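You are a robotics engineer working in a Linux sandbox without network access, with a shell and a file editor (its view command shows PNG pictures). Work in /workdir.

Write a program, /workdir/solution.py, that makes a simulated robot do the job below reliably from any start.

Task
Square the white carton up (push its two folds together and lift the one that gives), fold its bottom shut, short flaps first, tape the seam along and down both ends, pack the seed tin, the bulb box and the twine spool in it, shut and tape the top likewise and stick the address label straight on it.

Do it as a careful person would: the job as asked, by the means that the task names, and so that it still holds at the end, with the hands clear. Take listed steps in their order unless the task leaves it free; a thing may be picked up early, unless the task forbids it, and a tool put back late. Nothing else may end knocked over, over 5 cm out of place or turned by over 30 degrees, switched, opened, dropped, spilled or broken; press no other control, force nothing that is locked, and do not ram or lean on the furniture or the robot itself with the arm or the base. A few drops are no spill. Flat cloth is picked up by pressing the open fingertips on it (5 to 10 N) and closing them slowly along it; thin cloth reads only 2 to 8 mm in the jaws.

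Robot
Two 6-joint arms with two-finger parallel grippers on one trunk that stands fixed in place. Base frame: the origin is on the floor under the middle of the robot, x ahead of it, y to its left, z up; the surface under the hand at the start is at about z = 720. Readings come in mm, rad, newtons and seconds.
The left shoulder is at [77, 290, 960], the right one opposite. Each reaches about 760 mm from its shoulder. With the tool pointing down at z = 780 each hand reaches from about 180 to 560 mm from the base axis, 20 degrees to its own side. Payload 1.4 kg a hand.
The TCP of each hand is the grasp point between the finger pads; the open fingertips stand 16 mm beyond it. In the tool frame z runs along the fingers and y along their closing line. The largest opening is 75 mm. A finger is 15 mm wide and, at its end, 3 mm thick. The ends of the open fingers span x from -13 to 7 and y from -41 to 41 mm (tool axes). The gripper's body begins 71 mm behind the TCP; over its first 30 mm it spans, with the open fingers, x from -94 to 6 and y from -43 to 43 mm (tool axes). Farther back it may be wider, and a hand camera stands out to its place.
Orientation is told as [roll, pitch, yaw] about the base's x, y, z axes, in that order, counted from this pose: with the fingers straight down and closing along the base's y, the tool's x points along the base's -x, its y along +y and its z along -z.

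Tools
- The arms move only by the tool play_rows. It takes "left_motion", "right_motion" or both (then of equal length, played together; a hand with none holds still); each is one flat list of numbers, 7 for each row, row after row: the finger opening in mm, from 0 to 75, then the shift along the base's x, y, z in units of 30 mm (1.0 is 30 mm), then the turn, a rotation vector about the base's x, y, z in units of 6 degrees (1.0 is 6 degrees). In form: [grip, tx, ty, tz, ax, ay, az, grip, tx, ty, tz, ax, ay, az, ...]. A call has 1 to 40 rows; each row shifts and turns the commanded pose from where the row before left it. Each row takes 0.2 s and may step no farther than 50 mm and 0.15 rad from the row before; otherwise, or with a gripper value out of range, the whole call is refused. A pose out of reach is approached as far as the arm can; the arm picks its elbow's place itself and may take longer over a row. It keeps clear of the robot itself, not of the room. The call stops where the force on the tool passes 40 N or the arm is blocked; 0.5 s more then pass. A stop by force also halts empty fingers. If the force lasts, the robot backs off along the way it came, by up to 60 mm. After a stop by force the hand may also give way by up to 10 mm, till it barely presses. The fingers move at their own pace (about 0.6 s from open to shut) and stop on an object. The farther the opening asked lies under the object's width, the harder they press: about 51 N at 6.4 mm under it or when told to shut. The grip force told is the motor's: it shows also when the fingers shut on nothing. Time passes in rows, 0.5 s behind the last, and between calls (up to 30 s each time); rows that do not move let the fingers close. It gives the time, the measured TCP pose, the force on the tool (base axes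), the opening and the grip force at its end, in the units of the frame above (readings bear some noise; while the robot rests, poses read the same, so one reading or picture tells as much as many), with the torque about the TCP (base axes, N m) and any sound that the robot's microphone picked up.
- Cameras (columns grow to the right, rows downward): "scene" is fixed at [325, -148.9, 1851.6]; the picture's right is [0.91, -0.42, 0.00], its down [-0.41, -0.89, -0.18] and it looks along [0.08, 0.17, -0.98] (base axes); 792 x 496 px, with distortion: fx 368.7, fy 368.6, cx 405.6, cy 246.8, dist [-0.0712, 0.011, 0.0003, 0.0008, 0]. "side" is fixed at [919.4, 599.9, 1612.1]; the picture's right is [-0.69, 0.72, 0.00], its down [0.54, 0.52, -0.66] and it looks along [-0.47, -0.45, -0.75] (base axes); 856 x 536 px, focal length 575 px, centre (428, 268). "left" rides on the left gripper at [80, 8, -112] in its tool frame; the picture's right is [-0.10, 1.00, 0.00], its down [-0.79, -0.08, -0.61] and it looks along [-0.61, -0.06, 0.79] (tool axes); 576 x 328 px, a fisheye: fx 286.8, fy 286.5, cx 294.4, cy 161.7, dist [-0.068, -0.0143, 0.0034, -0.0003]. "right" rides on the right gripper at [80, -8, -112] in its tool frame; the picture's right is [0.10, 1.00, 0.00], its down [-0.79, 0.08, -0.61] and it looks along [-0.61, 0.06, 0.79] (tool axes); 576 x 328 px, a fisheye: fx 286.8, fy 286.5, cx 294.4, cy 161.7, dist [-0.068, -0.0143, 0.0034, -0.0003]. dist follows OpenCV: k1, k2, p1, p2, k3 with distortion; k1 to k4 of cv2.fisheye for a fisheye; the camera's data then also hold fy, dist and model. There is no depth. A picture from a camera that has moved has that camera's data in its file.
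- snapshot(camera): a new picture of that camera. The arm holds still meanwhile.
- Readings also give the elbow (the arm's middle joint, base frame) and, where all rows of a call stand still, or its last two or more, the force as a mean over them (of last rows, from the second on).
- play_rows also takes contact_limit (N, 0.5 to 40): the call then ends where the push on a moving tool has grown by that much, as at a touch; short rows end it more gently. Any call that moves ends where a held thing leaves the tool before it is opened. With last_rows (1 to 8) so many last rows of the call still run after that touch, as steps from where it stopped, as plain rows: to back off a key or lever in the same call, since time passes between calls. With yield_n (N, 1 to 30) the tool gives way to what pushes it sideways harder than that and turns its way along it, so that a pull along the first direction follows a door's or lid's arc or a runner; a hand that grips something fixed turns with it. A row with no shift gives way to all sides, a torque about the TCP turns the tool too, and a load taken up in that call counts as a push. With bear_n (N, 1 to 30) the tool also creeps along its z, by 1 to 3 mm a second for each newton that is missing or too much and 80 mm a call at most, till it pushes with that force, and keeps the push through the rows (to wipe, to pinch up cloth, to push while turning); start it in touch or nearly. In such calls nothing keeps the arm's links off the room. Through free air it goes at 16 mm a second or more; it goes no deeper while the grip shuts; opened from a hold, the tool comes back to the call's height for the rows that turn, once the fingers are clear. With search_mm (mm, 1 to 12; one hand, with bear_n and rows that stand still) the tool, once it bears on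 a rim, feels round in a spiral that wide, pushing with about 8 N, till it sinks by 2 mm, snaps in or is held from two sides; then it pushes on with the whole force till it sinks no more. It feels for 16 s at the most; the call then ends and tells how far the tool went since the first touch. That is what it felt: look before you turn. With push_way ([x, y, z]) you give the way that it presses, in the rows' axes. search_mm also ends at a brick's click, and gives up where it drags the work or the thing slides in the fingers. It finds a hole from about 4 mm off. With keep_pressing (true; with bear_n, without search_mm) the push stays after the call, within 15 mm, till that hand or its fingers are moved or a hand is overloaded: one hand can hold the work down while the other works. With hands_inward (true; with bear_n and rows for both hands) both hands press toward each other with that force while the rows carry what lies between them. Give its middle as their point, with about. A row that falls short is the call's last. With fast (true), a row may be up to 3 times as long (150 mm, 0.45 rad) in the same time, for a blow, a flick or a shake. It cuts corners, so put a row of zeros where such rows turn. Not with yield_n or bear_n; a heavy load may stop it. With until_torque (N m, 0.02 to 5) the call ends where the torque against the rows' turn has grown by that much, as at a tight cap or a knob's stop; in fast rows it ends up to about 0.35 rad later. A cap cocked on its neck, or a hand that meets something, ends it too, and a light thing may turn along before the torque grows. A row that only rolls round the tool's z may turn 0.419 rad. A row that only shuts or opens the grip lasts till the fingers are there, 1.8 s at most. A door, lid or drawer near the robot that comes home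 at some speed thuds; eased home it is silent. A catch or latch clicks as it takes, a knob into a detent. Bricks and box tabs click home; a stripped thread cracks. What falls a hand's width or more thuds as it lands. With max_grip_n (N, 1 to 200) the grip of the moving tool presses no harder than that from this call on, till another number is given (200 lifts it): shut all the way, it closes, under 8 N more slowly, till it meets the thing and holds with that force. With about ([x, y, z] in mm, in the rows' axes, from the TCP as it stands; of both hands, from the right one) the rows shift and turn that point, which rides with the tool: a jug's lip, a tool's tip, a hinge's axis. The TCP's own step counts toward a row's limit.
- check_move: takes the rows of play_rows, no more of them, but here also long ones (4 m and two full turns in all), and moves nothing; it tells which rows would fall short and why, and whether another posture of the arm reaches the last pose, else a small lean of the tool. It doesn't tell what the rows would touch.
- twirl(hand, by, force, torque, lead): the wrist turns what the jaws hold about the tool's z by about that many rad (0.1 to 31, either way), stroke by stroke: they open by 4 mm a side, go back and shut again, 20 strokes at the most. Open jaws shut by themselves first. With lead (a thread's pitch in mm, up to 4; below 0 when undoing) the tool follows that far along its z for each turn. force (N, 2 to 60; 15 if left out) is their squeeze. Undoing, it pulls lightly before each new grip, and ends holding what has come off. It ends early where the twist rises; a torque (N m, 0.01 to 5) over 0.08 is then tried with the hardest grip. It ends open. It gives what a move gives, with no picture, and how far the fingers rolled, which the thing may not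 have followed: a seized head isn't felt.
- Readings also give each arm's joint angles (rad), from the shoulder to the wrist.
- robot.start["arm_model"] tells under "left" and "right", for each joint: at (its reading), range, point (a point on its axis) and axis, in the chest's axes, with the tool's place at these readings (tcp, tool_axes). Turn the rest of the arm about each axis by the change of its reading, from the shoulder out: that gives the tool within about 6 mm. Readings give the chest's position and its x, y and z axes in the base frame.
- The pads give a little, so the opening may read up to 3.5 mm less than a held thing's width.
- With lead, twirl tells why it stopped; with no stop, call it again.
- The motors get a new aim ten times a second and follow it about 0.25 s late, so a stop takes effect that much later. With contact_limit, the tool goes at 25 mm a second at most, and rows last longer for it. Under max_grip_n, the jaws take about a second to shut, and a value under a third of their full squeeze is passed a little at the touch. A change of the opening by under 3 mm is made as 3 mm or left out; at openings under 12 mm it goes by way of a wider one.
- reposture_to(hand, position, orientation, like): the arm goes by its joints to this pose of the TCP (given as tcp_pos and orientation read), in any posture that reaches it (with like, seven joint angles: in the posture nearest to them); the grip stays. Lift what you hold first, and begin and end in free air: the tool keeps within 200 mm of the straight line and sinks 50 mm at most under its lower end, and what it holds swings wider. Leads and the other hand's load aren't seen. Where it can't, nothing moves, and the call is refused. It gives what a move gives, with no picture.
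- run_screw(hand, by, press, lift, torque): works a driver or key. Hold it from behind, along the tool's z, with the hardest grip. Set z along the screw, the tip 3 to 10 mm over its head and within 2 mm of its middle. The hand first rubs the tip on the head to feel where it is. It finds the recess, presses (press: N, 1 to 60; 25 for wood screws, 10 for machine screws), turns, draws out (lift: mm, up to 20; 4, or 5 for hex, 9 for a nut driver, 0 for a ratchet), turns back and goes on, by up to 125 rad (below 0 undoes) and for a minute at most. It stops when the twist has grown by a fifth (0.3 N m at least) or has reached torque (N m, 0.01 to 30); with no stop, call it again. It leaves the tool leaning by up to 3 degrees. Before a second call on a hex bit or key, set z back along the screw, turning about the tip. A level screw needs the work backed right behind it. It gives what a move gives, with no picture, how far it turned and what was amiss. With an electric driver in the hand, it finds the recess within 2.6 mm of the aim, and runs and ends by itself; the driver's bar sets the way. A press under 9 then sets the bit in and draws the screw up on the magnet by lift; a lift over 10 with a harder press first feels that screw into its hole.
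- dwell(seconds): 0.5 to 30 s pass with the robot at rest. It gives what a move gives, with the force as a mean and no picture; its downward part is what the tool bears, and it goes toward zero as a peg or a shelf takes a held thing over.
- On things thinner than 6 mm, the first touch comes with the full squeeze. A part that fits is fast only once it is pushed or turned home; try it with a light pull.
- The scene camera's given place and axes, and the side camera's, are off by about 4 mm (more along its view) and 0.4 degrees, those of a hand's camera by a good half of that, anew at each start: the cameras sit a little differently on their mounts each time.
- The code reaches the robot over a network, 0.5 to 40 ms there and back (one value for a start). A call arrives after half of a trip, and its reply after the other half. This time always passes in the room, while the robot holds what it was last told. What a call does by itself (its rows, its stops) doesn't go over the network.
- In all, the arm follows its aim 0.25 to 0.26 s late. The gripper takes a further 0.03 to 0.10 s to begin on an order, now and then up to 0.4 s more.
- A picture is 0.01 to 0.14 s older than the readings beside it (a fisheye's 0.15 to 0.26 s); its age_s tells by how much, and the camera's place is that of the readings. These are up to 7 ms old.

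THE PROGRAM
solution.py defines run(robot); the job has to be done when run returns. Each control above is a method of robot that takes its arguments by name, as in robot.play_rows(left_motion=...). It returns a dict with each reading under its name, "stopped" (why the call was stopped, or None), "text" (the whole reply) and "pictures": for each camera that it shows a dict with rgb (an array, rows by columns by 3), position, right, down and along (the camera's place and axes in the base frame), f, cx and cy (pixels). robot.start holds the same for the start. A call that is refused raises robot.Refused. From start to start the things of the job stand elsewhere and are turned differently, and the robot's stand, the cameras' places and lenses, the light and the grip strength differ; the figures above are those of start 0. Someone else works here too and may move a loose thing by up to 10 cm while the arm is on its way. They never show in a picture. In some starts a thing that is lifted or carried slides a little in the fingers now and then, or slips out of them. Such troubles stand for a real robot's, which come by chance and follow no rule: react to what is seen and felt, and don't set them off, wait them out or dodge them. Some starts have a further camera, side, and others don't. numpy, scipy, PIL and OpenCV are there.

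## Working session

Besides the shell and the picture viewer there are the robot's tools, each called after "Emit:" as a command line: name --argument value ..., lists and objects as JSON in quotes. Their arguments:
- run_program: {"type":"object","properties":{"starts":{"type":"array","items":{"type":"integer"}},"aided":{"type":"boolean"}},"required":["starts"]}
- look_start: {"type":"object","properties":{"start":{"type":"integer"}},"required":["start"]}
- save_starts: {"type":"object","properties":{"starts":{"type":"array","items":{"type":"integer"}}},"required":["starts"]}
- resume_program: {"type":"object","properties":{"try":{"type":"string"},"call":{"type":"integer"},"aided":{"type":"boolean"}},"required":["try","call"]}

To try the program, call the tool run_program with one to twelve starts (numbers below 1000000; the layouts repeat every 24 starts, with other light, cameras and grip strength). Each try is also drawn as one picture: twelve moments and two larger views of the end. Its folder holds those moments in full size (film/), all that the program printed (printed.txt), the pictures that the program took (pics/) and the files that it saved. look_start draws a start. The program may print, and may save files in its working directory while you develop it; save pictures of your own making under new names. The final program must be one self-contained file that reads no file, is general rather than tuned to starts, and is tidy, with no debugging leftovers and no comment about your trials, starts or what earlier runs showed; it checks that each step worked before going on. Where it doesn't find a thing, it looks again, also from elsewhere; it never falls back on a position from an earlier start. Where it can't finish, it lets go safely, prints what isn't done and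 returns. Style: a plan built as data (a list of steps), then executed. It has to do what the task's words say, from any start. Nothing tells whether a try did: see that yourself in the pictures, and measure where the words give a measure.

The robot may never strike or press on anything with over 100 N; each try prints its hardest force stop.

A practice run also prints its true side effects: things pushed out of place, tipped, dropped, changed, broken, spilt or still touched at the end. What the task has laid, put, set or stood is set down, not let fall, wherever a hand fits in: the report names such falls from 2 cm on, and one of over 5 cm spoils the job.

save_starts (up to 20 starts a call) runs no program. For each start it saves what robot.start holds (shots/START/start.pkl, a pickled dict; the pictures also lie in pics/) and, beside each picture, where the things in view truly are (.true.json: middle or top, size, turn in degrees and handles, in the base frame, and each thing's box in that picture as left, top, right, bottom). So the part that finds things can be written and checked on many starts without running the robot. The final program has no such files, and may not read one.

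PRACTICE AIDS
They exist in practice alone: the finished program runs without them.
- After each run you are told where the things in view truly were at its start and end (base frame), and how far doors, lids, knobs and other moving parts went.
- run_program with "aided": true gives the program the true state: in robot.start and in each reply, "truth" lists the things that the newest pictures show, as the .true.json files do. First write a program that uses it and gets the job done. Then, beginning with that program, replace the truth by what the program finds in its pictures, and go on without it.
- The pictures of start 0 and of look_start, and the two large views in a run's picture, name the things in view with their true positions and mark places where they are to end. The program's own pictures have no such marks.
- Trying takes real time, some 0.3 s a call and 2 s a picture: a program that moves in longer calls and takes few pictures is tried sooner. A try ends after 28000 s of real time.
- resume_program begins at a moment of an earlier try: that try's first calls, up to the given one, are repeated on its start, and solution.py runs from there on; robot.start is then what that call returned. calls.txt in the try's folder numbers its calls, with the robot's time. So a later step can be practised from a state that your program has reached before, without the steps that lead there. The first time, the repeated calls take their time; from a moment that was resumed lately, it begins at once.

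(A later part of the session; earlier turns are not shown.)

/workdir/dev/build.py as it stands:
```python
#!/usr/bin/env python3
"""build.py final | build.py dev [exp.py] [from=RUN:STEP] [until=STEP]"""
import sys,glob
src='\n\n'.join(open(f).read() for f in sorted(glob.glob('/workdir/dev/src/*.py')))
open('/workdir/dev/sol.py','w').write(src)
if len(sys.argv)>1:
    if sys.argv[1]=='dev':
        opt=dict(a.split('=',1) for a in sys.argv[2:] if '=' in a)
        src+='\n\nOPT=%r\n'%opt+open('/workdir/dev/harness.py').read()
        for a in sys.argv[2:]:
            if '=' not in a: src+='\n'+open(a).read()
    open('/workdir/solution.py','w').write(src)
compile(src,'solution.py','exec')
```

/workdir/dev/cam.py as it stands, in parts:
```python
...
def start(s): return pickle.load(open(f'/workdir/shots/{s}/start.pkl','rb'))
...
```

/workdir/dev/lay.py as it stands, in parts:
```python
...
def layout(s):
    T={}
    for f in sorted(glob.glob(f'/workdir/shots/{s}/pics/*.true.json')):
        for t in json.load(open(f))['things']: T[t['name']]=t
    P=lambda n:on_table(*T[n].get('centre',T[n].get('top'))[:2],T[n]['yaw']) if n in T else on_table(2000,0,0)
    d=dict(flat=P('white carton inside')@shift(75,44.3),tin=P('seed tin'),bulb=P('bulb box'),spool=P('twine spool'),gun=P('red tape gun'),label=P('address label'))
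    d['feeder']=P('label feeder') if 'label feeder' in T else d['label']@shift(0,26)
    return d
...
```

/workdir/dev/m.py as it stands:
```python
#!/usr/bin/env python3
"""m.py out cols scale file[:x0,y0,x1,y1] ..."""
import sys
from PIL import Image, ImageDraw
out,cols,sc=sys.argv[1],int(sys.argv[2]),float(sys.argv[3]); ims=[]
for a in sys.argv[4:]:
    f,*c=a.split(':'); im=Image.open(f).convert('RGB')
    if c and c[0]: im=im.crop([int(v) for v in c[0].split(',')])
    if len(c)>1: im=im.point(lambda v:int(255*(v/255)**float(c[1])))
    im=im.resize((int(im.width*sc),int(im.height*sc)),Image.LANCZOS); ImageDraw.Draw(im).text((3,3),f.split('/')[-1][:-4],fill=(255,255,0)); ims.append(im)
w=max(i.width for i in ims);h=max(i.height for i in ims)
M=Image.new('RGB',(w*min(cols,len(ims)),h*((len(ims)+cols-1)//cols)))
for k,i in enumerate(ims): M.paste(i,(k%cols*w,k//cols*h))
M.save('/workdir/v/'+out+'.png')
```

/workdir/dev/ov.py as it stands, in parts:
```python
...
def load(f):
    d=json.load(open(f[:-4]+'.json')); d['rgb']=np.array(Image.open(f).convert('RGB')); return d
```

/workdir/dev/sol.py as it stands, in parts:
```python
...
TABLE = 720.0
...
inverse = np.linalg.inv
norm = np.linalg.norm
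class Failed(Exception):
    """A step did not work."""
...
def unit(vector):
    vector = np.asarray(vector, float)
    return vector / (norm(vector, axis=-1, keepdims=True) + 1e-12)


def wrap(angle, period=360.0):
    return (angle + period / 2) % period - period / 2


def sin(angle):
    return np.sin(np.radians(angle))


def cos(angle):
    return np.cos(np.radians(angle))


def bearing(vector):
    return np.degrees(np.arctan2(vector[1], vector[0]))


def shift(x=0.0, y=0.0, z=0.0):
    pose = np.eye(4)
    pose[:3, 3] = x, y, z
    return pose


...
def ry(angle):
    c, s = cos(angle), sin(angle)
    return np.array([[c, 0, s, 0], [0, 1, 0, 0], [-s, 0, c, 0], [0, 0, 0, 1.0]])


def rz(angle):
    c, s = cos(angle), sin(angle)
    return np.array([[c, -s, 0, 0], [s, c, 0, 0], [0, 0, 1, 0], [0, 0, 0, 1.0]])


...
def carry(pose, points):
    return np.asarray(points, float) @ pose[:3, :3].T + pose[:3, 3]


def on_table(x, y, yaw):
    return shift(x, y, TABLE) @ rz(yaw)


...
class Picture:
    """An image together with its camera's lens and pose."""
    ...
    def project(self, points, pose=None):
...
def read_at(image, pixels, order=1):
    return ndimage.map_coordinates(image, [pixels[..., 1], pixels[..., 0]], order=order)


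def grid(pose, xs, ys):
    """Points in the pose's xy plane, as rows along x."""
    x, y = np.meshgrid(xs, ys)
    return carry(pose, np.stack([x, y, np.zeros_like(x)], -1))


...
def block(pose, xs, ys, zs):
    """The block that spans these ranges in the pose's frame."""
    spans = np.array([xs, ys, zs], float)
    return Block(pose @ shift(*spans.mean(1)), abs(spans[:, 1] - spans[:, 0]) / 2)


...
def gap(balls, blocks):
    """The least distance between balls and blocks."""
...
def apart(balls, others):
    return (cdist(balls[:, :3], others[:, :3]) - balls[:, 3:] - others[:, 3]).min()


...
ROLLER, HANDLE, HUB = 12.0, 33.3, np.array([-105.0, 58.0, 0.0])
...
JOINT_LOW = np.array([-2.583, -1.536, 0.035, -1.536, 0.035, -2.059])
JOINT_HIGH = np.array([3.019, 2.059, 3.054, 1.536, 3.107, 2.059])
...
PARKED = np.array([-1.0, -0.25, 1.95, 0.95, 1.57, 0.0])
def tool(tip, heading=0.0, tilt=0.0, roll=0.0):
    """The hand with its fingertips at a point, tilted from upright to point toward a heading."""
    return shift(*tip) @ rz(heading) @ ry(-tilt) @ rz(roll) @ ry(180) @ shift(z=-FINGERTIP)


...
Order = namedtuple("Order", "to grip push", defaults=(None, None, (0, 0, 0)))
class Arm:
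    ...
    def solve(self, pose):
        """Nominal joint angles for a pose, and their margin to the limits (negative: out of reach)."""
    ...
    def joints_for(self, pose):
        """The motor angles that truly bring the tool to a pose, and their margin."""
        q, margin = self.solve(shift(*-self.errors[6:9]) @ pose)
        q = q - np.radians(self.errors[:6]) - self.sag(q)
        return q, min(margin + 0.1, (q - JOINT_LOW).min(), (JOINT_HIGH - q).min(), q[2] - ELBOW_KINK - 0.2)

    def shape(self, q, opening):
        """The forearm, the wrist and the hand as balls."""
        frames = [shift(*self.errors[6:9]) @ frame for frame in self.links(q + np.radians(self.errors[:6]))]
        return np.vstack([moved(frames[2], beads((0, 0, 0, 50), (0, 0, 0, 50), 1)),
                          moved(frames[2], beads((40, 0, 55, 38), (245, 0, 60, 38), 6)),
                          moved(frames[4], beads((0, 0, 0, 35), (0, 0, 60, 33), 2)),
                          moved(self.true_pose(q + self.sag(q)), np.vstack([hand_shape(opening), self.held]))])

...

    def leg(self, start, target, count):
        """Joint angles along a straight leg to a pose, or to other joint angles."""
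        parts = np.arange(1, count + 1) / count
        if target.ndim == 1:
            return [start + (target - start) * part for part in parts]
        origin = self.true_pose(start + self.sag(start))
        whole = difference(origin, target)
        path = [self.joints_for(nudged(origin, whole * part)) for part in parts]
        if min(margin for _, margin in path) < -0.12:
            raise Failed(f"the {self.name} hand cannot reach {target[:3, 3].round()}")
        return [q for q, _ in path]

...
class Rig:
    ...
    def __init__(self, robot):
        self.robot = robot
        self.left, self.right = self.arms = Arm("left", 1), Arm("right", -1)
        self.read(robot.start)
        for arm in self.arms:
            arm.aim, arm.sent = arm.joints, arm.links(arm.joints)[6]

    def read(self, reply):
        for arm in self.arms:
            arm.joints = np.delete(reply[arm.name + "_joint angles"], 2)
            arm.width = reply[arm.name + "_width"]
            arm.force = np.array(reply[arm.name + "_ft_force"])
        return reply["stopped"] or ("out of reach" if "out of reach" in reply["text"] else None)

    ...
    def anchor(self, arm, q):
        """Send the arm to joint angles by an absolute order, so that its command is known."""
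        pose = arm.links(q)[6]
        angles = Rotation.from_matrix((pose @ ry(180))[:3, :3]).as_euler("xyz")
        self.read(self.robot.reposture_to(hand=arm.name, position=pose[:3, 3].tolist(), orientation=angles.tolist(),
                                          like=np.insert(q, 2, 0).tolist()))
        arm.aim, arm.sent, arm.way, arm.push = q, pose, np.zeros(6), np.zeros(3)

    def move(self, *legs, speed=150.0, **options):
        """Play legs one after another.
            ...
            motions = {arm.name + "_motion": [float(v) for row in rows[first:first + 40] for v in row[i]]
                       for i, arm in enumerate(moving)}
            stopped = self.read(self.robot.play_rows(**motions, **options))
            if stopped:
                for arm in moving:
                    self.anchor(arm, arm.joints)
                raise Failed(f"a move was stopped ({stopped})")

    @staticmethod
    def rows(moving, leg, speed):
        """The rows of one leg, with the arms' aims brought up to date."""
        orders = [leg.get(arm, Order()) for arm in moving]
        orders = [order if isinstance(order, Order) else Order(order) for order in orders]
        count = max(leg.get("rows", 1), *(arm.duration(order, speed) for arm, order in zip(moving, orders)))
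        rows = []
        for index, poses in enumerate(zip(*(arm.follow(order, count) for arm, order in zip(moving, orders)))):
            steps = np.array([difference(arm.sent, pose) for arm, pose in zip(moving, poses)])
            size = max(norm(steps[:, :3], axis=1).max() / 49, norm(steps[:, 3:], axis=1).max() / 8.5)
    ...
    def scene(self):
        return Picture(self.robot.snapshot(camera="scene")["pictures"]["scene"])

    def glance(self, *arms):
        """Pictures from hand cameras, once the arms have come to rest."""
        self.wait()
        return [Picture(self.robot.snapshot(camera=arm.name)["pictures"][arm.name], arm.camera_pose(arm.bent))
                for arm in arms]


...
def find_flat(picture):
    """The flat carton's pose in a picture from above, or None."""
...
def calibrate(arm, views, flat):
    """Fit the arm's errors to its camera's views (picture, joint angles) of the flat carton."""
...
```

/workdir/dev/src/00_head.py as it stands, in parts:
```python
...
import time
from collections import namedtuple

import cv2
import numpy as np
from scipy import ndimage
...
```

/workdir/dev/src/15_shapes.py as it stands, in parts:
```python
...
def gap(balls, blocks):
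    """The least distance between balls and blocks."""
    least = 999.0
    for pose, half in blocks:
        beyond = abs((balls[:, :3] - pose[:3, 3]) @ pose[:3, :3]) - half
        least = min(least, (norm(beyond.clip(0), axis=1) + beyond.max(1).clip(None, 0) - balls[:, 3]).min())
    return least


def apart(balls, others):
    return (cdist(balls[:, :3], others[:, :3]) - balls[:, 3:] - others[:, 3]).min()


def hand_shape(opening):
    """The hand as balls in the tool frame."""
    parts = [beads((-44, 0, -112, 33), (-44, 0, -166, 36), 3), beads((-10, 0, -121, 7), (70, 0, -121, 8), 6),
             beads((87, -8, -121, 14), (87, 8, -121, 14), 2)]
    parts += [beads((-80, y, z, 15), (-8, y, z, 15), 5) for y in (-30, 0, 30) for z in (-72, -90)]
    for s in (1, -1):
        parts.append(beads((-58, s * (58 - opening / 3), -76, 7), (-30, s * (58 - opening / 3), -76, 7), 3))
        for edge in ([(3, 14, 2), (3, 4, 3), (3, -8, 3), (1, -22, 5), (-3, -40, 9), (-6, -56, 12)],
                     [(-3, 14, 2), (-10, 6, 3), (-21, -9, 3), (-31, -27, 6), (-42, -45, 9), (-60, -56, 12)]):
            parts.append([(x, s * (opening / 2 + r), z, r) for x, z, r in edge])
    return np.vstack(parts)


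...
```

View /workdir/v/a.png

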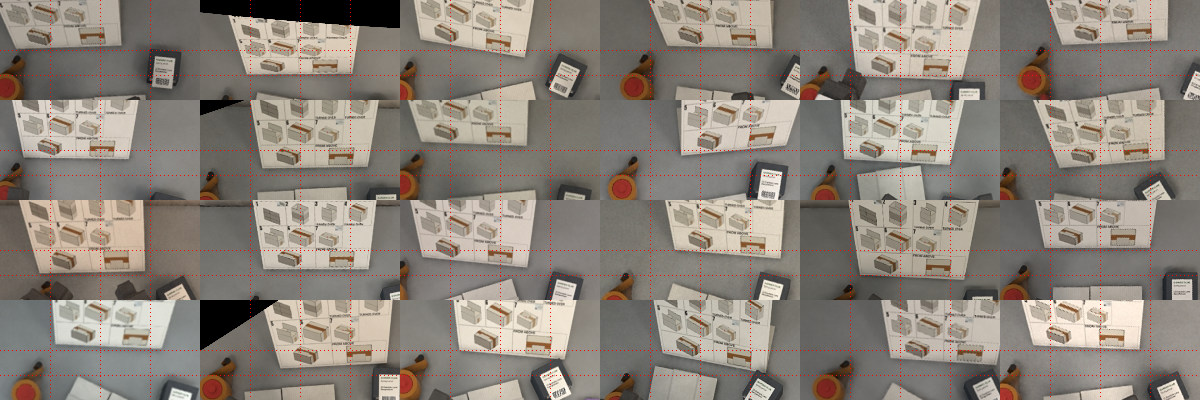

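```bash
cd /workdir; python3 - <<'EOF'
import sys; sys.path.insert(0,'/workdir/dev')
from sol import *
import pickle
d=pickle.load(open('/workdir/shots/0/start.pkl','rb')); p=Picture(d['pictures']['scene'])
px=np.array([(680,362),(868,158),(1120,545),(870,690)])/3+[250,0]
f=lambda x:(p.project(carry(on_table(*x[:3])@ry(x[3]),[[0,x[4]/2,0],[0,x[4]/2,x[5]],[0,-x[4]/2,x[5]],[0,-x[4]/2,0]]))-px).ravel()
r=least_squares(f,[800,100,0,30,430,400]); print(r.x.round(1),r.fun.round(1))
EOF
cat > dev/src/35_things.py <<'EOF'
# ---------------------------------------------------------------- the loose things
# A thing's frame lies on the table under its middle, x along its length.

TIN, BULBS, SPOOL, FEEDER, LABEL, GUN = "seed tin", "bulb box", "twine spool", "feeder", "label", "tape gun"
SIZES = {TIN: (95, 56, 28), BULBS: (105, 55, 40), SPOOL: (52, 52, 40), FEEDER: (118, 120, 75), LABEL: (114, 76, 75)}
GUN_REST = shift(z=29)
COMPASS = np.array([(cos(a), sin(a)) for a in range(0, 360, 10)])
WORKTOP = grid(shift(z=TABLE), np.arange(230, 900, 10.0), np.arange(-740, 740, 10.0))

# Tests on red, green and blue, taken relative to the table's.
TINTS = {
    TIN: lambda r, g, b: (g > 1.14 * r) & (g > 1.14 * b) & (g > 0.2),
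    BULBS: lambda r, g, b: (b > 1.25 * g) & (r > 1.08 * g) & (b > r) & (b > 0.2),
    SPOOL: lambda r, g, b: (r > 1.33 * b) & (g > 0.74 * r) & (g > 1.15 * b) & (r > 0.3),
    FEEDER: lambda r, g, b: (g < 0.55) & (b > 0.95 * g) & (r < 1.03 * g),
    LABEL: lambda r, g, b: (b > 1.3) & (b > 0.8 * r),
    GUN: lambda r, g, b: (r > 2.1 * g) & (b > 0.62 * g) & (r > 0.3),
}


def cuboid(xs, ys, zs):
    return np.array([(x, y, z) for x in np.linspace(*xs, 3) for y in np.linspace(*ys, 3) for z in zs])


def ring(x, y, z, radius):
    return np.c_[radius * COMPASS + (x, y), np.full(len(COMPASS), z)]


def outline(name):
    """Points that span the coloured part of a thing."""
    if name == GUN:
        return np.vstack([ring(*HUB[:2], 55, 37), cuboid((-294, -200), (HANDLE - 10.5, HANDLE + 10.5), (13, 45))])
    length, width, height = SIZES[name]
    if name == SPOOL:
        return np.vstack([ring(0, 0, z, width / 2) for z in (0, height)])
    return cuboid((-length / 2, length / 2), (-width / 2, width / 2), (height * (name == LABEL), height))


def solids(name, pose):
    """A thing on the table as blocks."""
    if name == GUN:
        return [block(pose, (-296, -160), (HANDLE - 12, HANDLE + 12), (0, 46)), block(pose, (-70, 13), (-13, 45), (0, 58)),
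                *(block(pose @ shift(*HUB) @ rz(a), (-55, 55), (-23, 23), (0, 58)) for a in (0, 45, 90, 135))]
    length, width, height = SIZES[name]
    return [block(pose, (-length / 2, length / 2), (-width / 2, width / 2), ((height - 1) * (name == LABEL), height))]


def balanced(picture):
    """The picture's red, green and blue relative to the table's."""
    colours = picture.colours(WORKTOP[20:-20, 15:-15]).reshape(-1, 3)
    return np.moveaxis(picture.rgb / np.median(colours[colours.min(1) > 25], 0), 2, 0)


def patches(picture, name):
    """The largest patches of a thing's colour that lie over the table: their pixels, and about where they are."""
    mask = ndimage.binary_opening(TINTS[name](*balanced(picture)), np.ones((2, 2)))
    table = WORKTOP.reshape(-1, 3)
    seen = picture.project(table + 30 * Z)
    scale = picture.focal[0] / (picture.pose[2, 3] - TABLE - 30)
    labels, _ = ndimage.label(ndimage.distance_transform_edt(~mask) <= scale * {GUN: 25, LABEL: 0}.get(name, 3))
    labels *= mask
    sizes = np.bincount(labels[mask], minlength=1)
    for label in np.argsort(-sizes)[:8]:
        if sizes[label] > 600 * scale ** 2:
            pixels = np.argwhere(labels == label)[:, ::-1]
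            distances = norm(seen - pixels.mean(0), axis=1)
            if distances.min() < 12 * scale:
                yield pixels, table[distances.argmin()]


def find_thing(picture, name):
    """A thing's pose from the hull of its coloured patch, or None."""
    points, best = outline(name), (3.0, None)
    for pixels, place in patches(picture, name):
        hull = (pixels @ COMPASS.T).max(0)
        scale = norm(picture.pose[:3, 3] - place) / picture.focal[0]

        def pose(x):
            return on_table(*x[:3]) @ shift(*-points.mean(0)[:2])

        def misfit(x):
            return np.r_[((picture.project(carry(pose(x), points)) @ COMPASS.T).max(0) - hull) * scale + x[3], 2 * x[3]]
        for yaw in range(0, 360 if name == GUN else 180, 60):
            fit = least_squares(misfit, [*place[:2], yaw, 0], loss="soft_l1", f_scale=2, max_nfev=25)
            best = min(best, (np.sqrt(np.mean(fit.fun ** 2)), pose(fit.x)), key=lambda pair: pair[0])
    find_thing.last = best[0]
    return best[1]


def find_board(picture, flat):
    """The instruction board that leans behind the work, as blocks."""
    points = grid(shift(z=TABLE), np.arange(620, 1000, 4.0), np.arange(-500, 500, 4.0))
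    inside = (abs(carry(inverse(flat), points))[..., :2] < [192, 139]).all(-1)
    bright = (read_at(balanced(picture).min(0), picture.project(points)) > 1.25) & ~inside
    labels, count = ndimage.label(ndimage.binary_opening(ndimage.binary_fill_holes(bright), iterations=2))
    if not count:
        return []
    board = labels == np.bincount(labels[labels > 0]).argmax()
    x, y = points[board.any(1), board.argmax(1)[board.any(1)], :2].T
    line = least_squares(lambda k: np.polyval(k, y) - x, [0, np.median(x)], loss="cauchy", f_scale=4)
    y = y[abs(line.fun) < 60]
    foot = on_table(line.x[1], 0, -np.degrees(np.arctan(line.x[0])))
    return [block(foot @ ry(15), (0, 150), (y.min(), y.max()), (0, 400))]
EOF
python3 dev/build.py; cat > dev/t_things.py <<'EOF'
import sys; sys.path.insert(0,'/workdir/dev')
from sol import *
from lay import layout
import pickle
np.set_printoptions(precision=0,suppress=True,linewidth=200)
for s in range(24):
    d=pickle.load(open(f'/workdir/shots/{s}/start.pkl','rb')); p=Picture(d['pictures']['scene']); L=layout(s); t=time.time()
    F=find_flat(p); W=np.eye(4) if F is None else F@inverse(L['flat']); row=[]
    for n,T,per in ((TIN,L['tin'],180),(BULBS,L['bulb'],180),(SPOOL,L['spool'],.1),(FEEDER,L['feeder'],90),(LABEL,L['label']@rz(90),180),(GUN,L['gun']@shift(141,-50),360)):
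        P=find_thing(p,n); T=W@T; c=[-190,33,0] if n==GUN else [0,0,0]
        row.append('   --------   ' if P is None else '%3.0f%3.0f%3.0f (%.1f)'%(*(carry(P,c)-carry(T,c))[:2],wrap(bearing(P[:,0])-bearing(T[:,0]),per),find_thing.last))
    b=find_board(p,W@L['flat'])[0]
    print('%2d'%s,int(F is not None),*row,carry(b.pose,[-75,b.half[1],-200])[:2],round(2*b.half[1]))
EOF
python3 dev/t_things.py
```

```text
[817.9 124.3   1.8  29.4 421.  296.3] [-0.2  0.2  0.1 -0.1  0.   0.3  0.  -0.5]
 0 1    --------      2  2 -3 (2.1)  -1 -1 -0 (0.9)    --------       --------       --------    [810. 364.] 444
 1 1  -1  1  1 (2.7)  -2  0 -2 (2.0)   1  2  0 (1.1)    --------     -1  1 -0 (0.6)   4  1  0 (2.4) [707. 232.] 448
 2 1    --------     -3 -2 -1 (1.5)   2  1 -0 (0.8)    --------       --------      4  2 -0 (2.2) [847. 323.] 432
 3 1   2  1  1 (2.1)   5  2 -1 (1.3)  -3 -1  0 (0.7)    --------      3  3  0 (0.9) -1391240 10 (2.7) [822. 156.] 440
 4 1   3 -0  1 (2.4)   4  1  2 (1.5)  -3 -2 -0 (0.7)    --------      2  1 -0 (0.6)    --------    [699. 180.] 440
 5 1   0  1 -1 (2.4)  -1  0 -0 (2.5)   2 -2  0 (1.2)    --------       --------       --------    [825. 172.] 440
 6 1    --------     -2  1 -1 (1.5)   2 -1  0 (0.7)    --------    -113252-81 (2.8)    --------    [776. 316.] 436
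 7 1    --------       --------      1  1 -0 (0.6)    --------       --------      3  3 -0 (1.8) [731. 160.] 436
 8 1    --------      3  1 -2 (1.9)  -3  1  0 (0.8)    --------       --------       --------    [839. 332.] 436
 9 1   2 -1 -2 (2.0)   2 -0  0 (1.3)  -3 -2 -0 (0.7)    --------     -1  1 -1 (1.0)   1  1  0 (2.2) [783.  76.] 436
10 1    --------       --------     -1  3 -0 (0.6)    --------       --------       --------    [770. 228.] 440
11 1   0  1 -1 (1.4)   3 -0  1 (1.8)  -3 -0  0 (1.0)    --------       --------       --------    [733. 183.] 440
12 1  -2 -0 -0 (2.0)  -3 -1 -2 (1.2)    --------       --------       --------       --------    [713. 260.] 436
13 1  -4 -1 -0 (2.2)    --------      3 -2 -0 (0.6)    --------       --------      2  2 -0 (1.8) [728. 156.] 432
14 1   3 -2  3 (1.9)   5 -0 -0 (1.3)  -2 -1 -0 (0.5)    --------      3  1  2 (1.0)   1  1  1 (2.1) [780. 322.] 436
15 1  -1 -2  2 (2.3)    --------     -6  2 -0 (0.7)    --------      1  0  1 (0.6)  -1  3  1 (1.7) [807. 112.] 436
16 1  -4  1 -2 (2.0)  -7  2  0 (1.3)    --------       --------     -5 -0 -1 (0.6)    --------    [713. 172.] 436
17 1   1 -1 -0 (1.9)   0  1 -0 (1.8)  -1 -0 -0 (0.6)    --------       --------       --------    [812. 232.] 436
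18 1  -2 -2  0 (2.7)  -2 -1  1 (2.2)  -2  1 -0 (0.9)    --------       --------      0  2  1 (2.4) [829. 184.] 444
19 1  -1 -1 -0 (1.4)  -2 -3 -1 (1.2)    --------       --------      0 -2 -0 (0.6)    --------    [730.  96.] 444
20 1   1 -0 -0 (1.6)   1 -1  1 (1.3)   0  4 -0 (2.8)    --------      1  0  0 (0.5)    --------    [804. 167.] 436
21 1  -1  0 -2 (1.8)    --------       --------       --------     -3 -0 -0 (0.9)    --------    [793. 157.] 424
22 1    --------     -0 -1  0 (2.1)   1  2 -0 (0.8)    --------       --------      3 -1  0 (2.4) [773.  48.] 444
23 1    --------     -0 -2 -1 (1.7)  -1  4  0 (0.9)    --------       --------       --------    [824. 284.] 444
```

```bash
cd /workdir; cat > dev/t_m.py <<'EOF'
import sys; sys.path.insert(0,'/workdir/dev')
from sol import *
from lay import layout
import pickle
from PIL import Image
np.set_printoptions(precision=2,suppress=True,linewidth=200)
rows=[]
for s in map(int,sys.argv[1:]):
    d=pickle.load(open(f'/workdir/shots/{s}/start.pkl','rb')); p=Picture(d['pictures']['scene']); L=layout(s); B=balanced(p); row=[]
    for n,k,r in ((TIN,'tin',80),(BULBS,'bulb',80),(FEEDER,'feeder',110),(LABEL,'label',110),(GUN,'gun',170)):
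        c=p.project(L[k][:3,3]+35*Z); h=r*p.focal[0]/norm(p.pose[:3,3]-L[k][:3,3]); M=np.array([[75/h,0,75-c[0]*75/h],[0,75/h,75-c[1]*75/h]])
        m=(TINTS[n](*B)[...,None]*np.uint8([255,255,255])).astype(np.uint8)
        row+=[cv2.warpAffine(i,M,(150,150),flags=cv2.INTER_NEAREST) for i in ((p.rgb,m) if n!=LABEL else (m,))]
    print(s,[np.array([read_at(b,p.project(carry(L[k],[q])))[0] for b in B]) for k,q in (('feeder',(0,48,75)),('feeder',(50,0,75)),('label',(0,-12,75)))])
    rows.append(np.hstack(row))
Image.fromarray(np.vstack(rows)).save('/workdir/v/a.png')
EOF
python3 dev/t_m.py 2 5 7 15 17 22
```

```text
2 [array([0.46, 0.48, 0.51]), array([0.43, 0.45, 0.47]), array([1.61, 1.61, 1.55])]
5 [array([0.52, 0.55, 0.57]), array([0.53, 0.56, 0.59]), array([1.94, 1.89, 1.83])]
7 [array([0.5 , 0.53, 0.54]), array([0.79, 0.8 , 0.79]), array([1.72, 1.71, 1.65])]
15 [array([0.47, 0.49, 0.53]), array([0.54, 0.55, 0.6 ]), array([1.66, 1.65, 1.69])]
17 [array([0.53, 0.56, 0.58]), array([0.98, 0.96, 0.95]), array([1.77, 1.74, 1.69])]
22 [array([0.47, 0.49, 0.53]), array([0.5 , 0.52, 0.55]), array([1.81, 1.78, 1.71])]
```

View /workdir/v/a.png

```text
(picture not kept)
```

```bash
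cd /workdir; python3 - <<'EOF'
import re
def sub(f,a,b):
    s=open(f).read(); assert s.count(a)==1,(f,a,s.count(a)); open(f,'w').write(s.replace(a,b))
f='dev/src/35_things.py'
sub(f,"""    FEEDER: lambda r, g, b: (g < 0.55) & (b > 0.95 * g) & (r < 1.03 * g),\n""","")
sub(f,"""    mask = ndimage.binary_opening(TINTS[name](*balanced(picture)), np.ones((2, 2)))
""","""    mask = TINTS[name](*balanced(picture))
    mask = ndimage.binary_propagation(ndimage.binary_erosion(mask), np.ones((3, 3)), mask)
""")
sub(f,"""{GUN: 25, LABEL: 0}.get(name, 3))""","""{GUN: 25, LABEL: 0}.get(name, 3),
                              np.ones((3, 3)))""")
sub(f,"* scale + x[3], 2 * x[3]]","* scale + x[3], x[3]]")
sub(f,'''def find_board(''','''def find_label(picture):
    """The label on the feeder, x from its free end to the end that has the dark feeder round it; or None."""
    label = find_thing(picture, LABEL)
    if label is None:
        return None
    rim = shift(z=SIZES[FEEDER][2]), np.arange(62, 82, 4), np.arange(-50, 51, 10)
    return min((label @ rz(turn) for turn in (0, 180)), key=lambda pose: picture.colours(carry(pose, grid(*rim))).mean())


def find_board(''')
sub(f,"foot @ ry(15), (0, 150), (y.min(), y.max()), (0, 400)","foot @ ry(25), (0, 150), (y.min(), y.max()), (0, 300)")
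f='dev/src/15_shapes.py'
s=open(f).read(); i=s.index("    least = 999.0"); k=s.index("def apart")
s=s[:i]+'''    poses, halves = (np.array(part) for part in zip(*blocks))
    beyond = abs((balls[:, :3] - poses[:, None, :3, 3]) @ poses[:, :3, :3]) - halves[:, None]
    return (norm(beyond.clip(0), axis=2) + beyond.max(2).clip(None, 0) - balls[:, 3]).min()


'''+s[k:]
s=s.replace("def hand_shape(","@lru_cache\ndef hand_shape(")
open(f,'w').write(s)
sub('dev/src/00_head.py',"from collections import namedtuple\n","from collections import namedtuple\nfrom functools import lru_cache\nfrom itertools import product\n")
sub('dev/t_things.py',"(FEEDER,L['feeder'],90),(LABEL,L['label']@rz(90),180)","(LABEL,L['label']@rz(90),360)")
sub('dev/t_things.py',"P=find_thing(p,n);","P=find_label(p) if n==LABEL else find_thing(p,n);")
EOF
python3 dev/build.py; python3 dev/t_things.py | cut -c1-85; ls runs/06[5-9]_start9/pics | grep left | head; python3 - <<'EOF'
import pickle
c=pickle.load(open('/workdir/runs/069_start9/calls.pkl','rb'))
print([ (n,{k:v for k,v in r.items() if not k.startswith(('left','right','chest','truth'))}) for n,name,k,r in c[3:8]])
EOF
grep -a TEXT runs/069_start9/log.txt | head -5
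```

```text
 0 1    --------      2  2 -1 (1.7)  -1 -1  0 (0.8)    --------       --------    [78
 1 1  -1  1  0 (1.5)  -2  1 -1 (1.2)   1  2  0 (0.8)  -1  1 -0 (0.4)   3  1  0 (2.2) 
 2 1    --------     -3 -2 -1 (1.2)   2  1 -0 (0.7)  -3 -1  0 (0.8)   4  3 -0 (1.8) [
 3 1   2  1  1 (1.4)   5  2 -1 (1.1)  -3 -1 -0 (0.6)   3  3  0 (0.7) -1391239 10 (1.9
 4 1   3 -0  1 (1.9)   4  2  2 (1.1)  -3 -2 -0 (0.6)   2  1 -0 (0.5)    --------    [
 5 1   0  1 -1 (1.9)  -1 -0 -0 (2.2)   2 -1  0 (0.9)    --------      4  0  1 (2.1) [
 6 1    --------     -2  1 -1 (1.3)   2 -1  0 (0.6)    --------       --------    [75
 7 1    --------       --------      1  1 -0 (0.6)    --------      3  3 -0 (1.2) [71
 8 1    --------      3  1 -2 (1.6)  -3  1  0 (0.7)    --------    -1371356  0 (2.2) 
 9 1   2 -1 -2 (1.3)   2  0  0 (0.8)  -3 -2 -0 (0.6)    --------      1  1  1 (1.5) [
10 1    --------       --------     -1  3 -0 (0.6)    --------       --------    [748
11 1   1  0 -0 (1.0)   2 -1  1 (1.5)  -3 -0  0 (0.9)    --------       --------    [7
12 1  -2 -0 -0 (1.7)  -2 -0 -2 (1.0)    --------       --------       --------    [69
13 1  -4 -1 -0 (1.7)    --------      3 -2 -0 (0.5) -167404 76 (2.9)   2  1 -0 (1.2) 
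14 1   3 -1  1 (1.2)   4 -0 -1 (1.1)  -2 -1  0 (0.4)   3  1  2 (0.8)   1  1  1 (1.7) 
15 1  -0 -2  2 (1.7)    --------     -6  2 -0 (0.7)   1  0  1 (0.5)  -1  3  1 (1.5) [
16 1  -3  2 -2 (1.3)  -7  2  0 (0.9)    --------     -5 -0 -1 (0.4)    --------    [6
17 1   0 -0 -0 (1.2)   0  1 -0 (1.4)  -1 -0  0 (0.6)    --------       --------    [7
18 1  -3 -1 -0 (2.0)  -2 -1  1 (1.8)  -2  2 -0 (0.9)    --------     -0  3  1 (1.4) [
19 1  -2 -1 -0 (1.1)  -2 -3 -1 (0.7)    --------     -0 -2 -0 (0.5)    --------    [7
20 1   1 -0 -0 (1.2)   1 -1  1 (1.0)   0  4 -0 (2.7)   1  0  0 (0.4)    --------    [
21 1  -1  0 -2 (1.5)    --------       --------     -3 -0  0 (0.7)    --------    [77
22 1    --------     -1 -1 -1 (1.5)   1  2 -0 (0.7)  -1 -2  0 (0.9)   3 -1  0 (2.2) [
23 1    --------      0 -2 -0 (1.2)  -1  4  0 (0.8)    --------       --------    [80
271_left.json
271_left.png
302_left.json
302_left.png
291_left.json
291_left.png
330_left.json
330_left.png
[(246, {'stopped': None, 'time_s': 437.9}), (247, {'stopped': None, 'taken': ''}), (248, {'stopped': None, 'taken': ''}), (249, {'stopped': None, 'time_s': 440.1, 'heard': 'rip'}), (250, {'stopped': None, 'time_s': 441.3})]
[249 440s] TEXT ['heard: rip']
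[253 447s] TEXT ['heard: rip']
[256 450s] TEXT ['heard: rip']
[257 453s] TEXT ['heard: rip, rip']
[258 456s] TEXT ['heard: rip, rip']
```

```bash
cd /workdir; cat > dev/ed.py <<'EOF'
def sub(f,a,b):
    f=f if '/' in f else __import__('glob').glob(f'/workdir/dev/src/{f}*')[0]
    s=open(f).read(); assert s.count(a)==1,(f,a[:60],s.count(a)); open(f,'w').write(s.replace(a,b))
def between(f,a,b,new):
    f=f if '/' in f else __import__('glob').glob(f'/workdir/dev/src/{f}*')[0]
    s=open(f).read(); assert s.count(a)==1,(f,a[:60],s.count(a)); i=s.index(a); k=s.index(b,i+1) if b else len(s); open(f,'w').write(s[:i]+new+s[k:])
EOF
python3 - <<'EOF'
import sys; sys.path.insert(0,'/workdir/dev')
from ed import *
sub('35',"scale * {GUN: 25, LABEL: 0}.get(name, 3),\n                              np.ones((3, 3)))","1 + 22 * scale * (name == GUN))")
sub('35',"points, best = outline(name), (3.0, None)","points, best = outline(name), (2.0 if name == LABEL else 3.5, None)")
EOF
python3 dev/build.py; python3 dev/t_things.py | cut -c1-3,50-66 | paste - - - -; python3 dev/t_m.py 0 5 9 17 >/dev/null
```

```text
 0 8)  -0  2  0 (0.9	 1 .8)  -1  1 -0 (0.	 2 7)  -3 -1  0 (0.8	 3 .6)   3  3  0 (0.
 4 .6)   2  1 -0 (0.	 5 .9)    --------  	 6 6)  -1  1 -0 (0.7	 7 6)    --------   
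 8 7)    --------   	 9 .6)    --------  	10 6)    --------   	11 .9)    --------  
12       --------   	13 5)  -4 -0 -1 (0.6	14 .4)   3  1  2 (0.	15 7)   1  0  1 (0.5
16     -5 -0 -1 (0.4	17 .6)  -1  1  0 (0.	18 .9)    --------  	19     -0 -2 -0 (0.5
20 .7)   1  0  0 (0.	21    -3 -0  0 (0.7)	22 7)  -1 -2  0 (0.9	23 8)    --------   Traceback (most recent call last):
  File "/workdir/dev/t_m.py", line 12, in <module>
    m=(TINTS[n](*B)[...,None]*np.uint8([255,255,255])).astype(np.uint8)
       ~~~~~^^^
KeyError: 'feeder'
```

```bash
cd /workdir; cat > dev/t_m.py <<'EOF'
import sys; sys.path.insert(0,'/workdir/dev')
from sol import *
from lay import layout
import pickle
from PIL import Image
rows=[]
for s in map(int,sys.argv[1:]):
    d=pickle.load(open(f'/workdir/shots/{s}/start.pkl','rb')); p=Picture(d['pictures']['scene']); L=layout(s); B=balanced(p); n,k,r=LABEL,'label',110
    c=p.project(L[k][:3,3]+35*Z); h=r*p.focal[0]/norm(p.pose[:3,3]-L[k][:3,3]); M=np.array([[75/h,0,75-c[0]*75/h],[0,75/h,75-c[1]*75/h]])
    m=(TINTS[n](*B)[...,None]*np.uint8([255,255,255])).astype(np.uint8)
    rows.append(np.vstack([cv2.warpAffine(i,M,(150,150),flags=cv2.INTER_NEAREST) for i in (p.rgb,m)])); find_thing(p,n); print(s,find_thing.last,[(len(a),b[:2]) for a,b in patches(p,n)])
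Image.fromarray(np.hstack(rows)).save('/workdir/v/a.png')
EOF
python3 dev/t_m.py 5 8 9 11 18 23
```

```text
5 2.0 [(5217, array([ 500., -130.]))]
8 2.0 [(5381, array([490., -30.])), (3441, array([ 230., -310.]))]
9 2.0 [(5016, array([290., 600.])), (2365, array([ 390., -110.])), (2016, array([ 480., -110.])), (1431, array([ 570., -100.])), (1092, array([350.,  60.]))]
11 2.0 [(8932, array([890., -40.])), (4175, array([450., -50.])), (3017, array([290., 460.]))]
18 2.0 [(3601, array([460., -90.])), (754, array([630.,  40.]))]
23 2.0 [(3779, array([510.,   0.])), (3517, array([ 320., -260.])), (3421, array([230., 400.]))]
```

View /workdir/v/a.png

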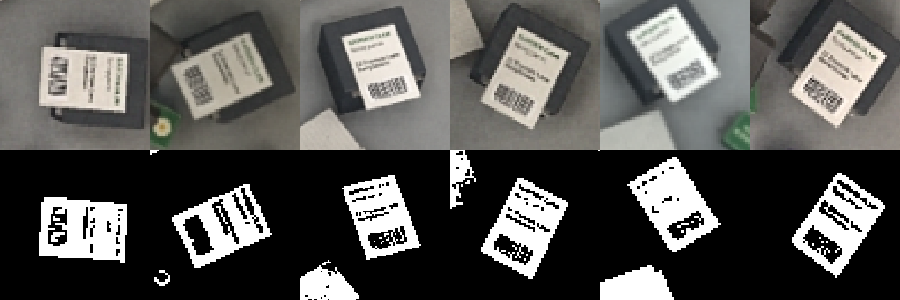

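```bash
cd /workdir; python3 - <<'EOF'
import sys; sys.path.insert(0,'/workdir/dev')
from ed import *
between('35',"    sizes = np.bincount(labels[mask]","\n\ndef find_thing",'''    areas = np.bincount(labels[mask], minlength=1) / scale ** 2
    for label in np.flatnonzero((areas > 900) & (areas < 20000)):
        pixels = np.argwhere(labels == label)[:, ::-1]
        distances = norm(seen - pixels.mean(0), axis=1)
        if distances.min() < 12 * scale:
            yield pixels, table[distances.argmin()]
''')
sub('20','''        self.robot = robot
''','''        self.robot = robot
        self.heard = ""
''')
sub('20','''        return reply["stopped"] or''','''        self.heard += reply.get("heard") or ""
        return reply["stopped"] or''')
sub('20','''    def leg(self, start''','''    def ease(self, poses, opening, blocks):
        """How easily the arm takes some poses: the least of its room in mm and its joints' margin in 0.01 rad."""
        joints, margins = zip(*map(self.joints_for, poses))
        if min(margins) < 0:
            return 100 * min(margins) - 10
        return min(100 * min(margins), *(gap(self.shape(q, opening), blocks) for q in joints))

    def choose(self, options, poses, opening, blocks, enough=14):
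        """The first option whose poses come easily enough, or else the easiest."""
        best = (-np.inf, None)
        for option in options:
            best = max(best, (self.ease(poses(option), opening, blocks), option), key=lambda pair: pair[0])
            if best[0] >= enough:
                break
        if best[0] < -18:
            raise Failed(f"the {self.name} hand has no reach or no room")
        return best[1]

    def detour(self, end, opening, blocks, other):
        """Joint angles to pass through on the way to others, so as to keep clear of blocks and the other arm."""
        def room(q):
            balls = self.shape(q, opening)
            return min(gap(balls, blocks), apart(balls, other) - 10)
        chance = np.random.default_rng(0)
        ends = [(q, room(q) - 2) for q in (self.aim, end)]
        best = (-np.inf, None)
        for spread in np.linspace(0, 0.7, 250):
            via = (self.aim + end) / 2 + spread * (chance.normal(size=6) * [0.7, 0.7, 0.7, 0.7, 0.7, 1] - [0, 0.8, 0.2, 0, 0, 0])
            via, spare = np.clip(via, JOINT_LOW + [0.2, 0.2, 0.6, 0.1, 0.3, 0.1], JOINT_HIGH - 0.2), 0
            for part, (q, start) in product(np.linspace(0.1, 1, 10), ends):
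                spare = min(spare, room(q + (via - q) * part) - min(30, start + 30 * part * min(1, norm(via - q))))
                if spare <= best[0]:
                    break
            else:
                best = spare, via
                if spare >= 0:
                    break
        if best[0] < -22:
            raise Failed(f"the {self.name} arm finds no free way")
        return best[1]

    def leg(self, start''')
sub('20','''    @staticmethod
    def rows(''','''    def travel(self, orders, blocks, speed=240.0):
        """Take hands through free air by their joints, together where they keep apart."""
        ways = {arm: [arm.aim] * 3 for arm in self.arms}
        for arm, order in orders.items():
            other = self.arms[arm is self.left]
            end = order.to if order.to.ndim == 1 else arm.joints_for(order.to)[0]
            via = arm.detour(end, max(arm.grip, order.grip or 0), blocks, other.shape(ways[other][2], other.grip))
            ways[arm] = [arm.aim, via, end]
        sweeps = [[arm.shape(q, 75) for i in (0, 1) for q in np.linspace(*way[i:i + 2], 6)] for arm, way in ways.items()]
        distances = [apart(*pair) for pair in zip(*sweeps)]
        together = min(distances) >= min(40, distances[0], distances[-1])
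        for group in [orders] if together else [[arm] for arm in orders]:
            self.move(*({arm: Order(ways[arm][i], orders[arm].grip) for arm in group} for i in (1, 2)), speed=speed)

    def shut(self, force, *arms):
        self.move({**{arm: Order(grip=0) for arm in arms}, "rows": 6}, max_grip_n=force)

    @staticmethod
    def rows(''')
EOF
cat > dev/src/50_job.py <<'EOF'
# ---------------------------------------------------------------- knowing the table

# Views of the flat carton for calibration: inward heading, tilt, roll, the camera's distance.
VIEWS = ((95, 40, -5, 400), (65, 30, 35, 350), (5, 55, 125, 390), (-20, 55, 175, 300),
         (-20, 30, 15, 360), (65, 10, -65, 370), (90, 50, -165, 400), (60, 55, -120, 380))
FIXED = [block(np.eye(4), (230, 2000), (-1500, 1500), (0, TABLE)), block(np.eye(4), (-200, 153), (-360, 360), (0, 960))]


class Bench(Rig):
    """The rig, and what is known about the things on the table."""

    def __init__(self, robot):
        super().__init__(robot)
        self.flat = self.carton = None
        self.things, self.board = {}, []

    def around(self, *without):
        """The board and the things on the table as blocks."""
        return self.board + [part for name, pose in self.things.items() if name not in without
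                             for part in solids(name, pose)]

    def obstacles(self, *without):
        """All that an arm can run into, without the named things and the numbered panels of the carton."""
        panels = self.carton.panels() if self.carton else []
        return FIXED + self.around(*without) + [panel for i, panel in enumerate(panels) if i not in without]

    def go(self, orders, speed=240.0):
        self.travel({arm: to if isinstance(to, Order) else Order(to) for arm, to in orders.items()}, self.obstacles(), speed)

    def park(self, *arms):
        away = [arm for arm in arms or self.arms if norm(arm.aim - PARKED) > 0.01]
        if away:
            self.go({arm: PARKED for arm in away})

    def search(self, what, finder):
        """Look for something from above; if need be again, with the arms out of the way on this side or that."""
        for swing in (None, 0, -0.5, 0.5):
            if swing is not None:
                self.go({arm: PARKED + [swing, 0, 0, 0, 0, 0] for arm in self.arms})
            found = finder(self.scene())
            if found is not None:
                return found
        raise Failed(f"the {what} is not to be seen")

    def see_flat(self):
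        self.flat = self.search("flat carton", find_flat)
        return self.flat

    def see_carton(self, **expected):
        guess = self.carton._replace(**expected)
        self.carton = self.search("carton", lambda picture: find_carton(picture, guess, self.shapes()))
        return self.carton

    def see(self, name):
        self.things[name] = self.search(name, find_label if name == LABEL else lambda picture: find_thing(picture, name))
        if name == LABEL:
            self.things[FEEDER] = self.things[LABEL] @ shift(26)
        return self.things[name]

    def shapes(self):
        return np.vstack([arm.shape(arm.joints, arm.grip) for arm in self.arms])

    def calibrate_arms(self):
        for arm in self.arms:
            self.anchor(arm, PARKED)
        flat = self.see_flat()
        for arm in self.arms:
            views = []
            for heading, tilt, roll, distance in VIEWS:
                pose = tool((0, 0, 0), -arm.side * heading, tilt, -arm.side * roll)
                eye = flat[:3, 3] + 10 * Z - pose[:3, :3] @ unit([-0.42, 0, 0.9]) * distance
                q, margin = arm.solve(shift(*(eye - (pose @ arm.mount)[:3, 3])) @ pose)
                if margin > 0.04:
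                    self.move({arm: Order(q, 75)}, speed=240)
                    views.append((*self.glance(arm), arm.bent))
            self.park(arm)
            if not calibrate(arm, views, flat):
                raise Failed(f"the {arm.name} arm could not be calibrated")

    def survey(self):
        self.board = find_board(self.scene(), self.flat)
        for name in (LABEL, TIN, BULBS, SPOOL, GUN):
            self.see(name)
EOF
python3 dev/build.py;  python3 dev/t_things.py | cut -c1-3,52-66 | paste - - - - - -; python3 dev/m.py a 2 1 runs/068_start9/pics/*_left.png
```

```text
 0   -0  2  0 (0.9	 1 )  -1  1 -0 (0.	 2   -3 -1  0 (0.8	 3 )   3  3  0 (0.	 4 )   2  1 -0 (0.	 5 )  -3 -1  0 (0.
 6   -1  1 -0 (0.7	 7     --------   	 8    1  0  0 (0.9	 9 )  -1  1  0 (0.	10     --------   	11 )   1  2  0 (0.
12   -3 -1 -1 (0.5	13   -4 -0 -1 (0.6	14 )   3  1  2 (0.	15    1  0  1 (0.5	16   -5 -0 -1 (0.4	17 )  -1  1  0 (0.
18 )  -2 -1  1 (0.	19   -0 -2 -0 (0.5	20 )   1  0  0 (0.	21  -3 -0  0 (0.7)	22   -1 -2  0 (0.9	23   -0 -2 -0 (1.1
```

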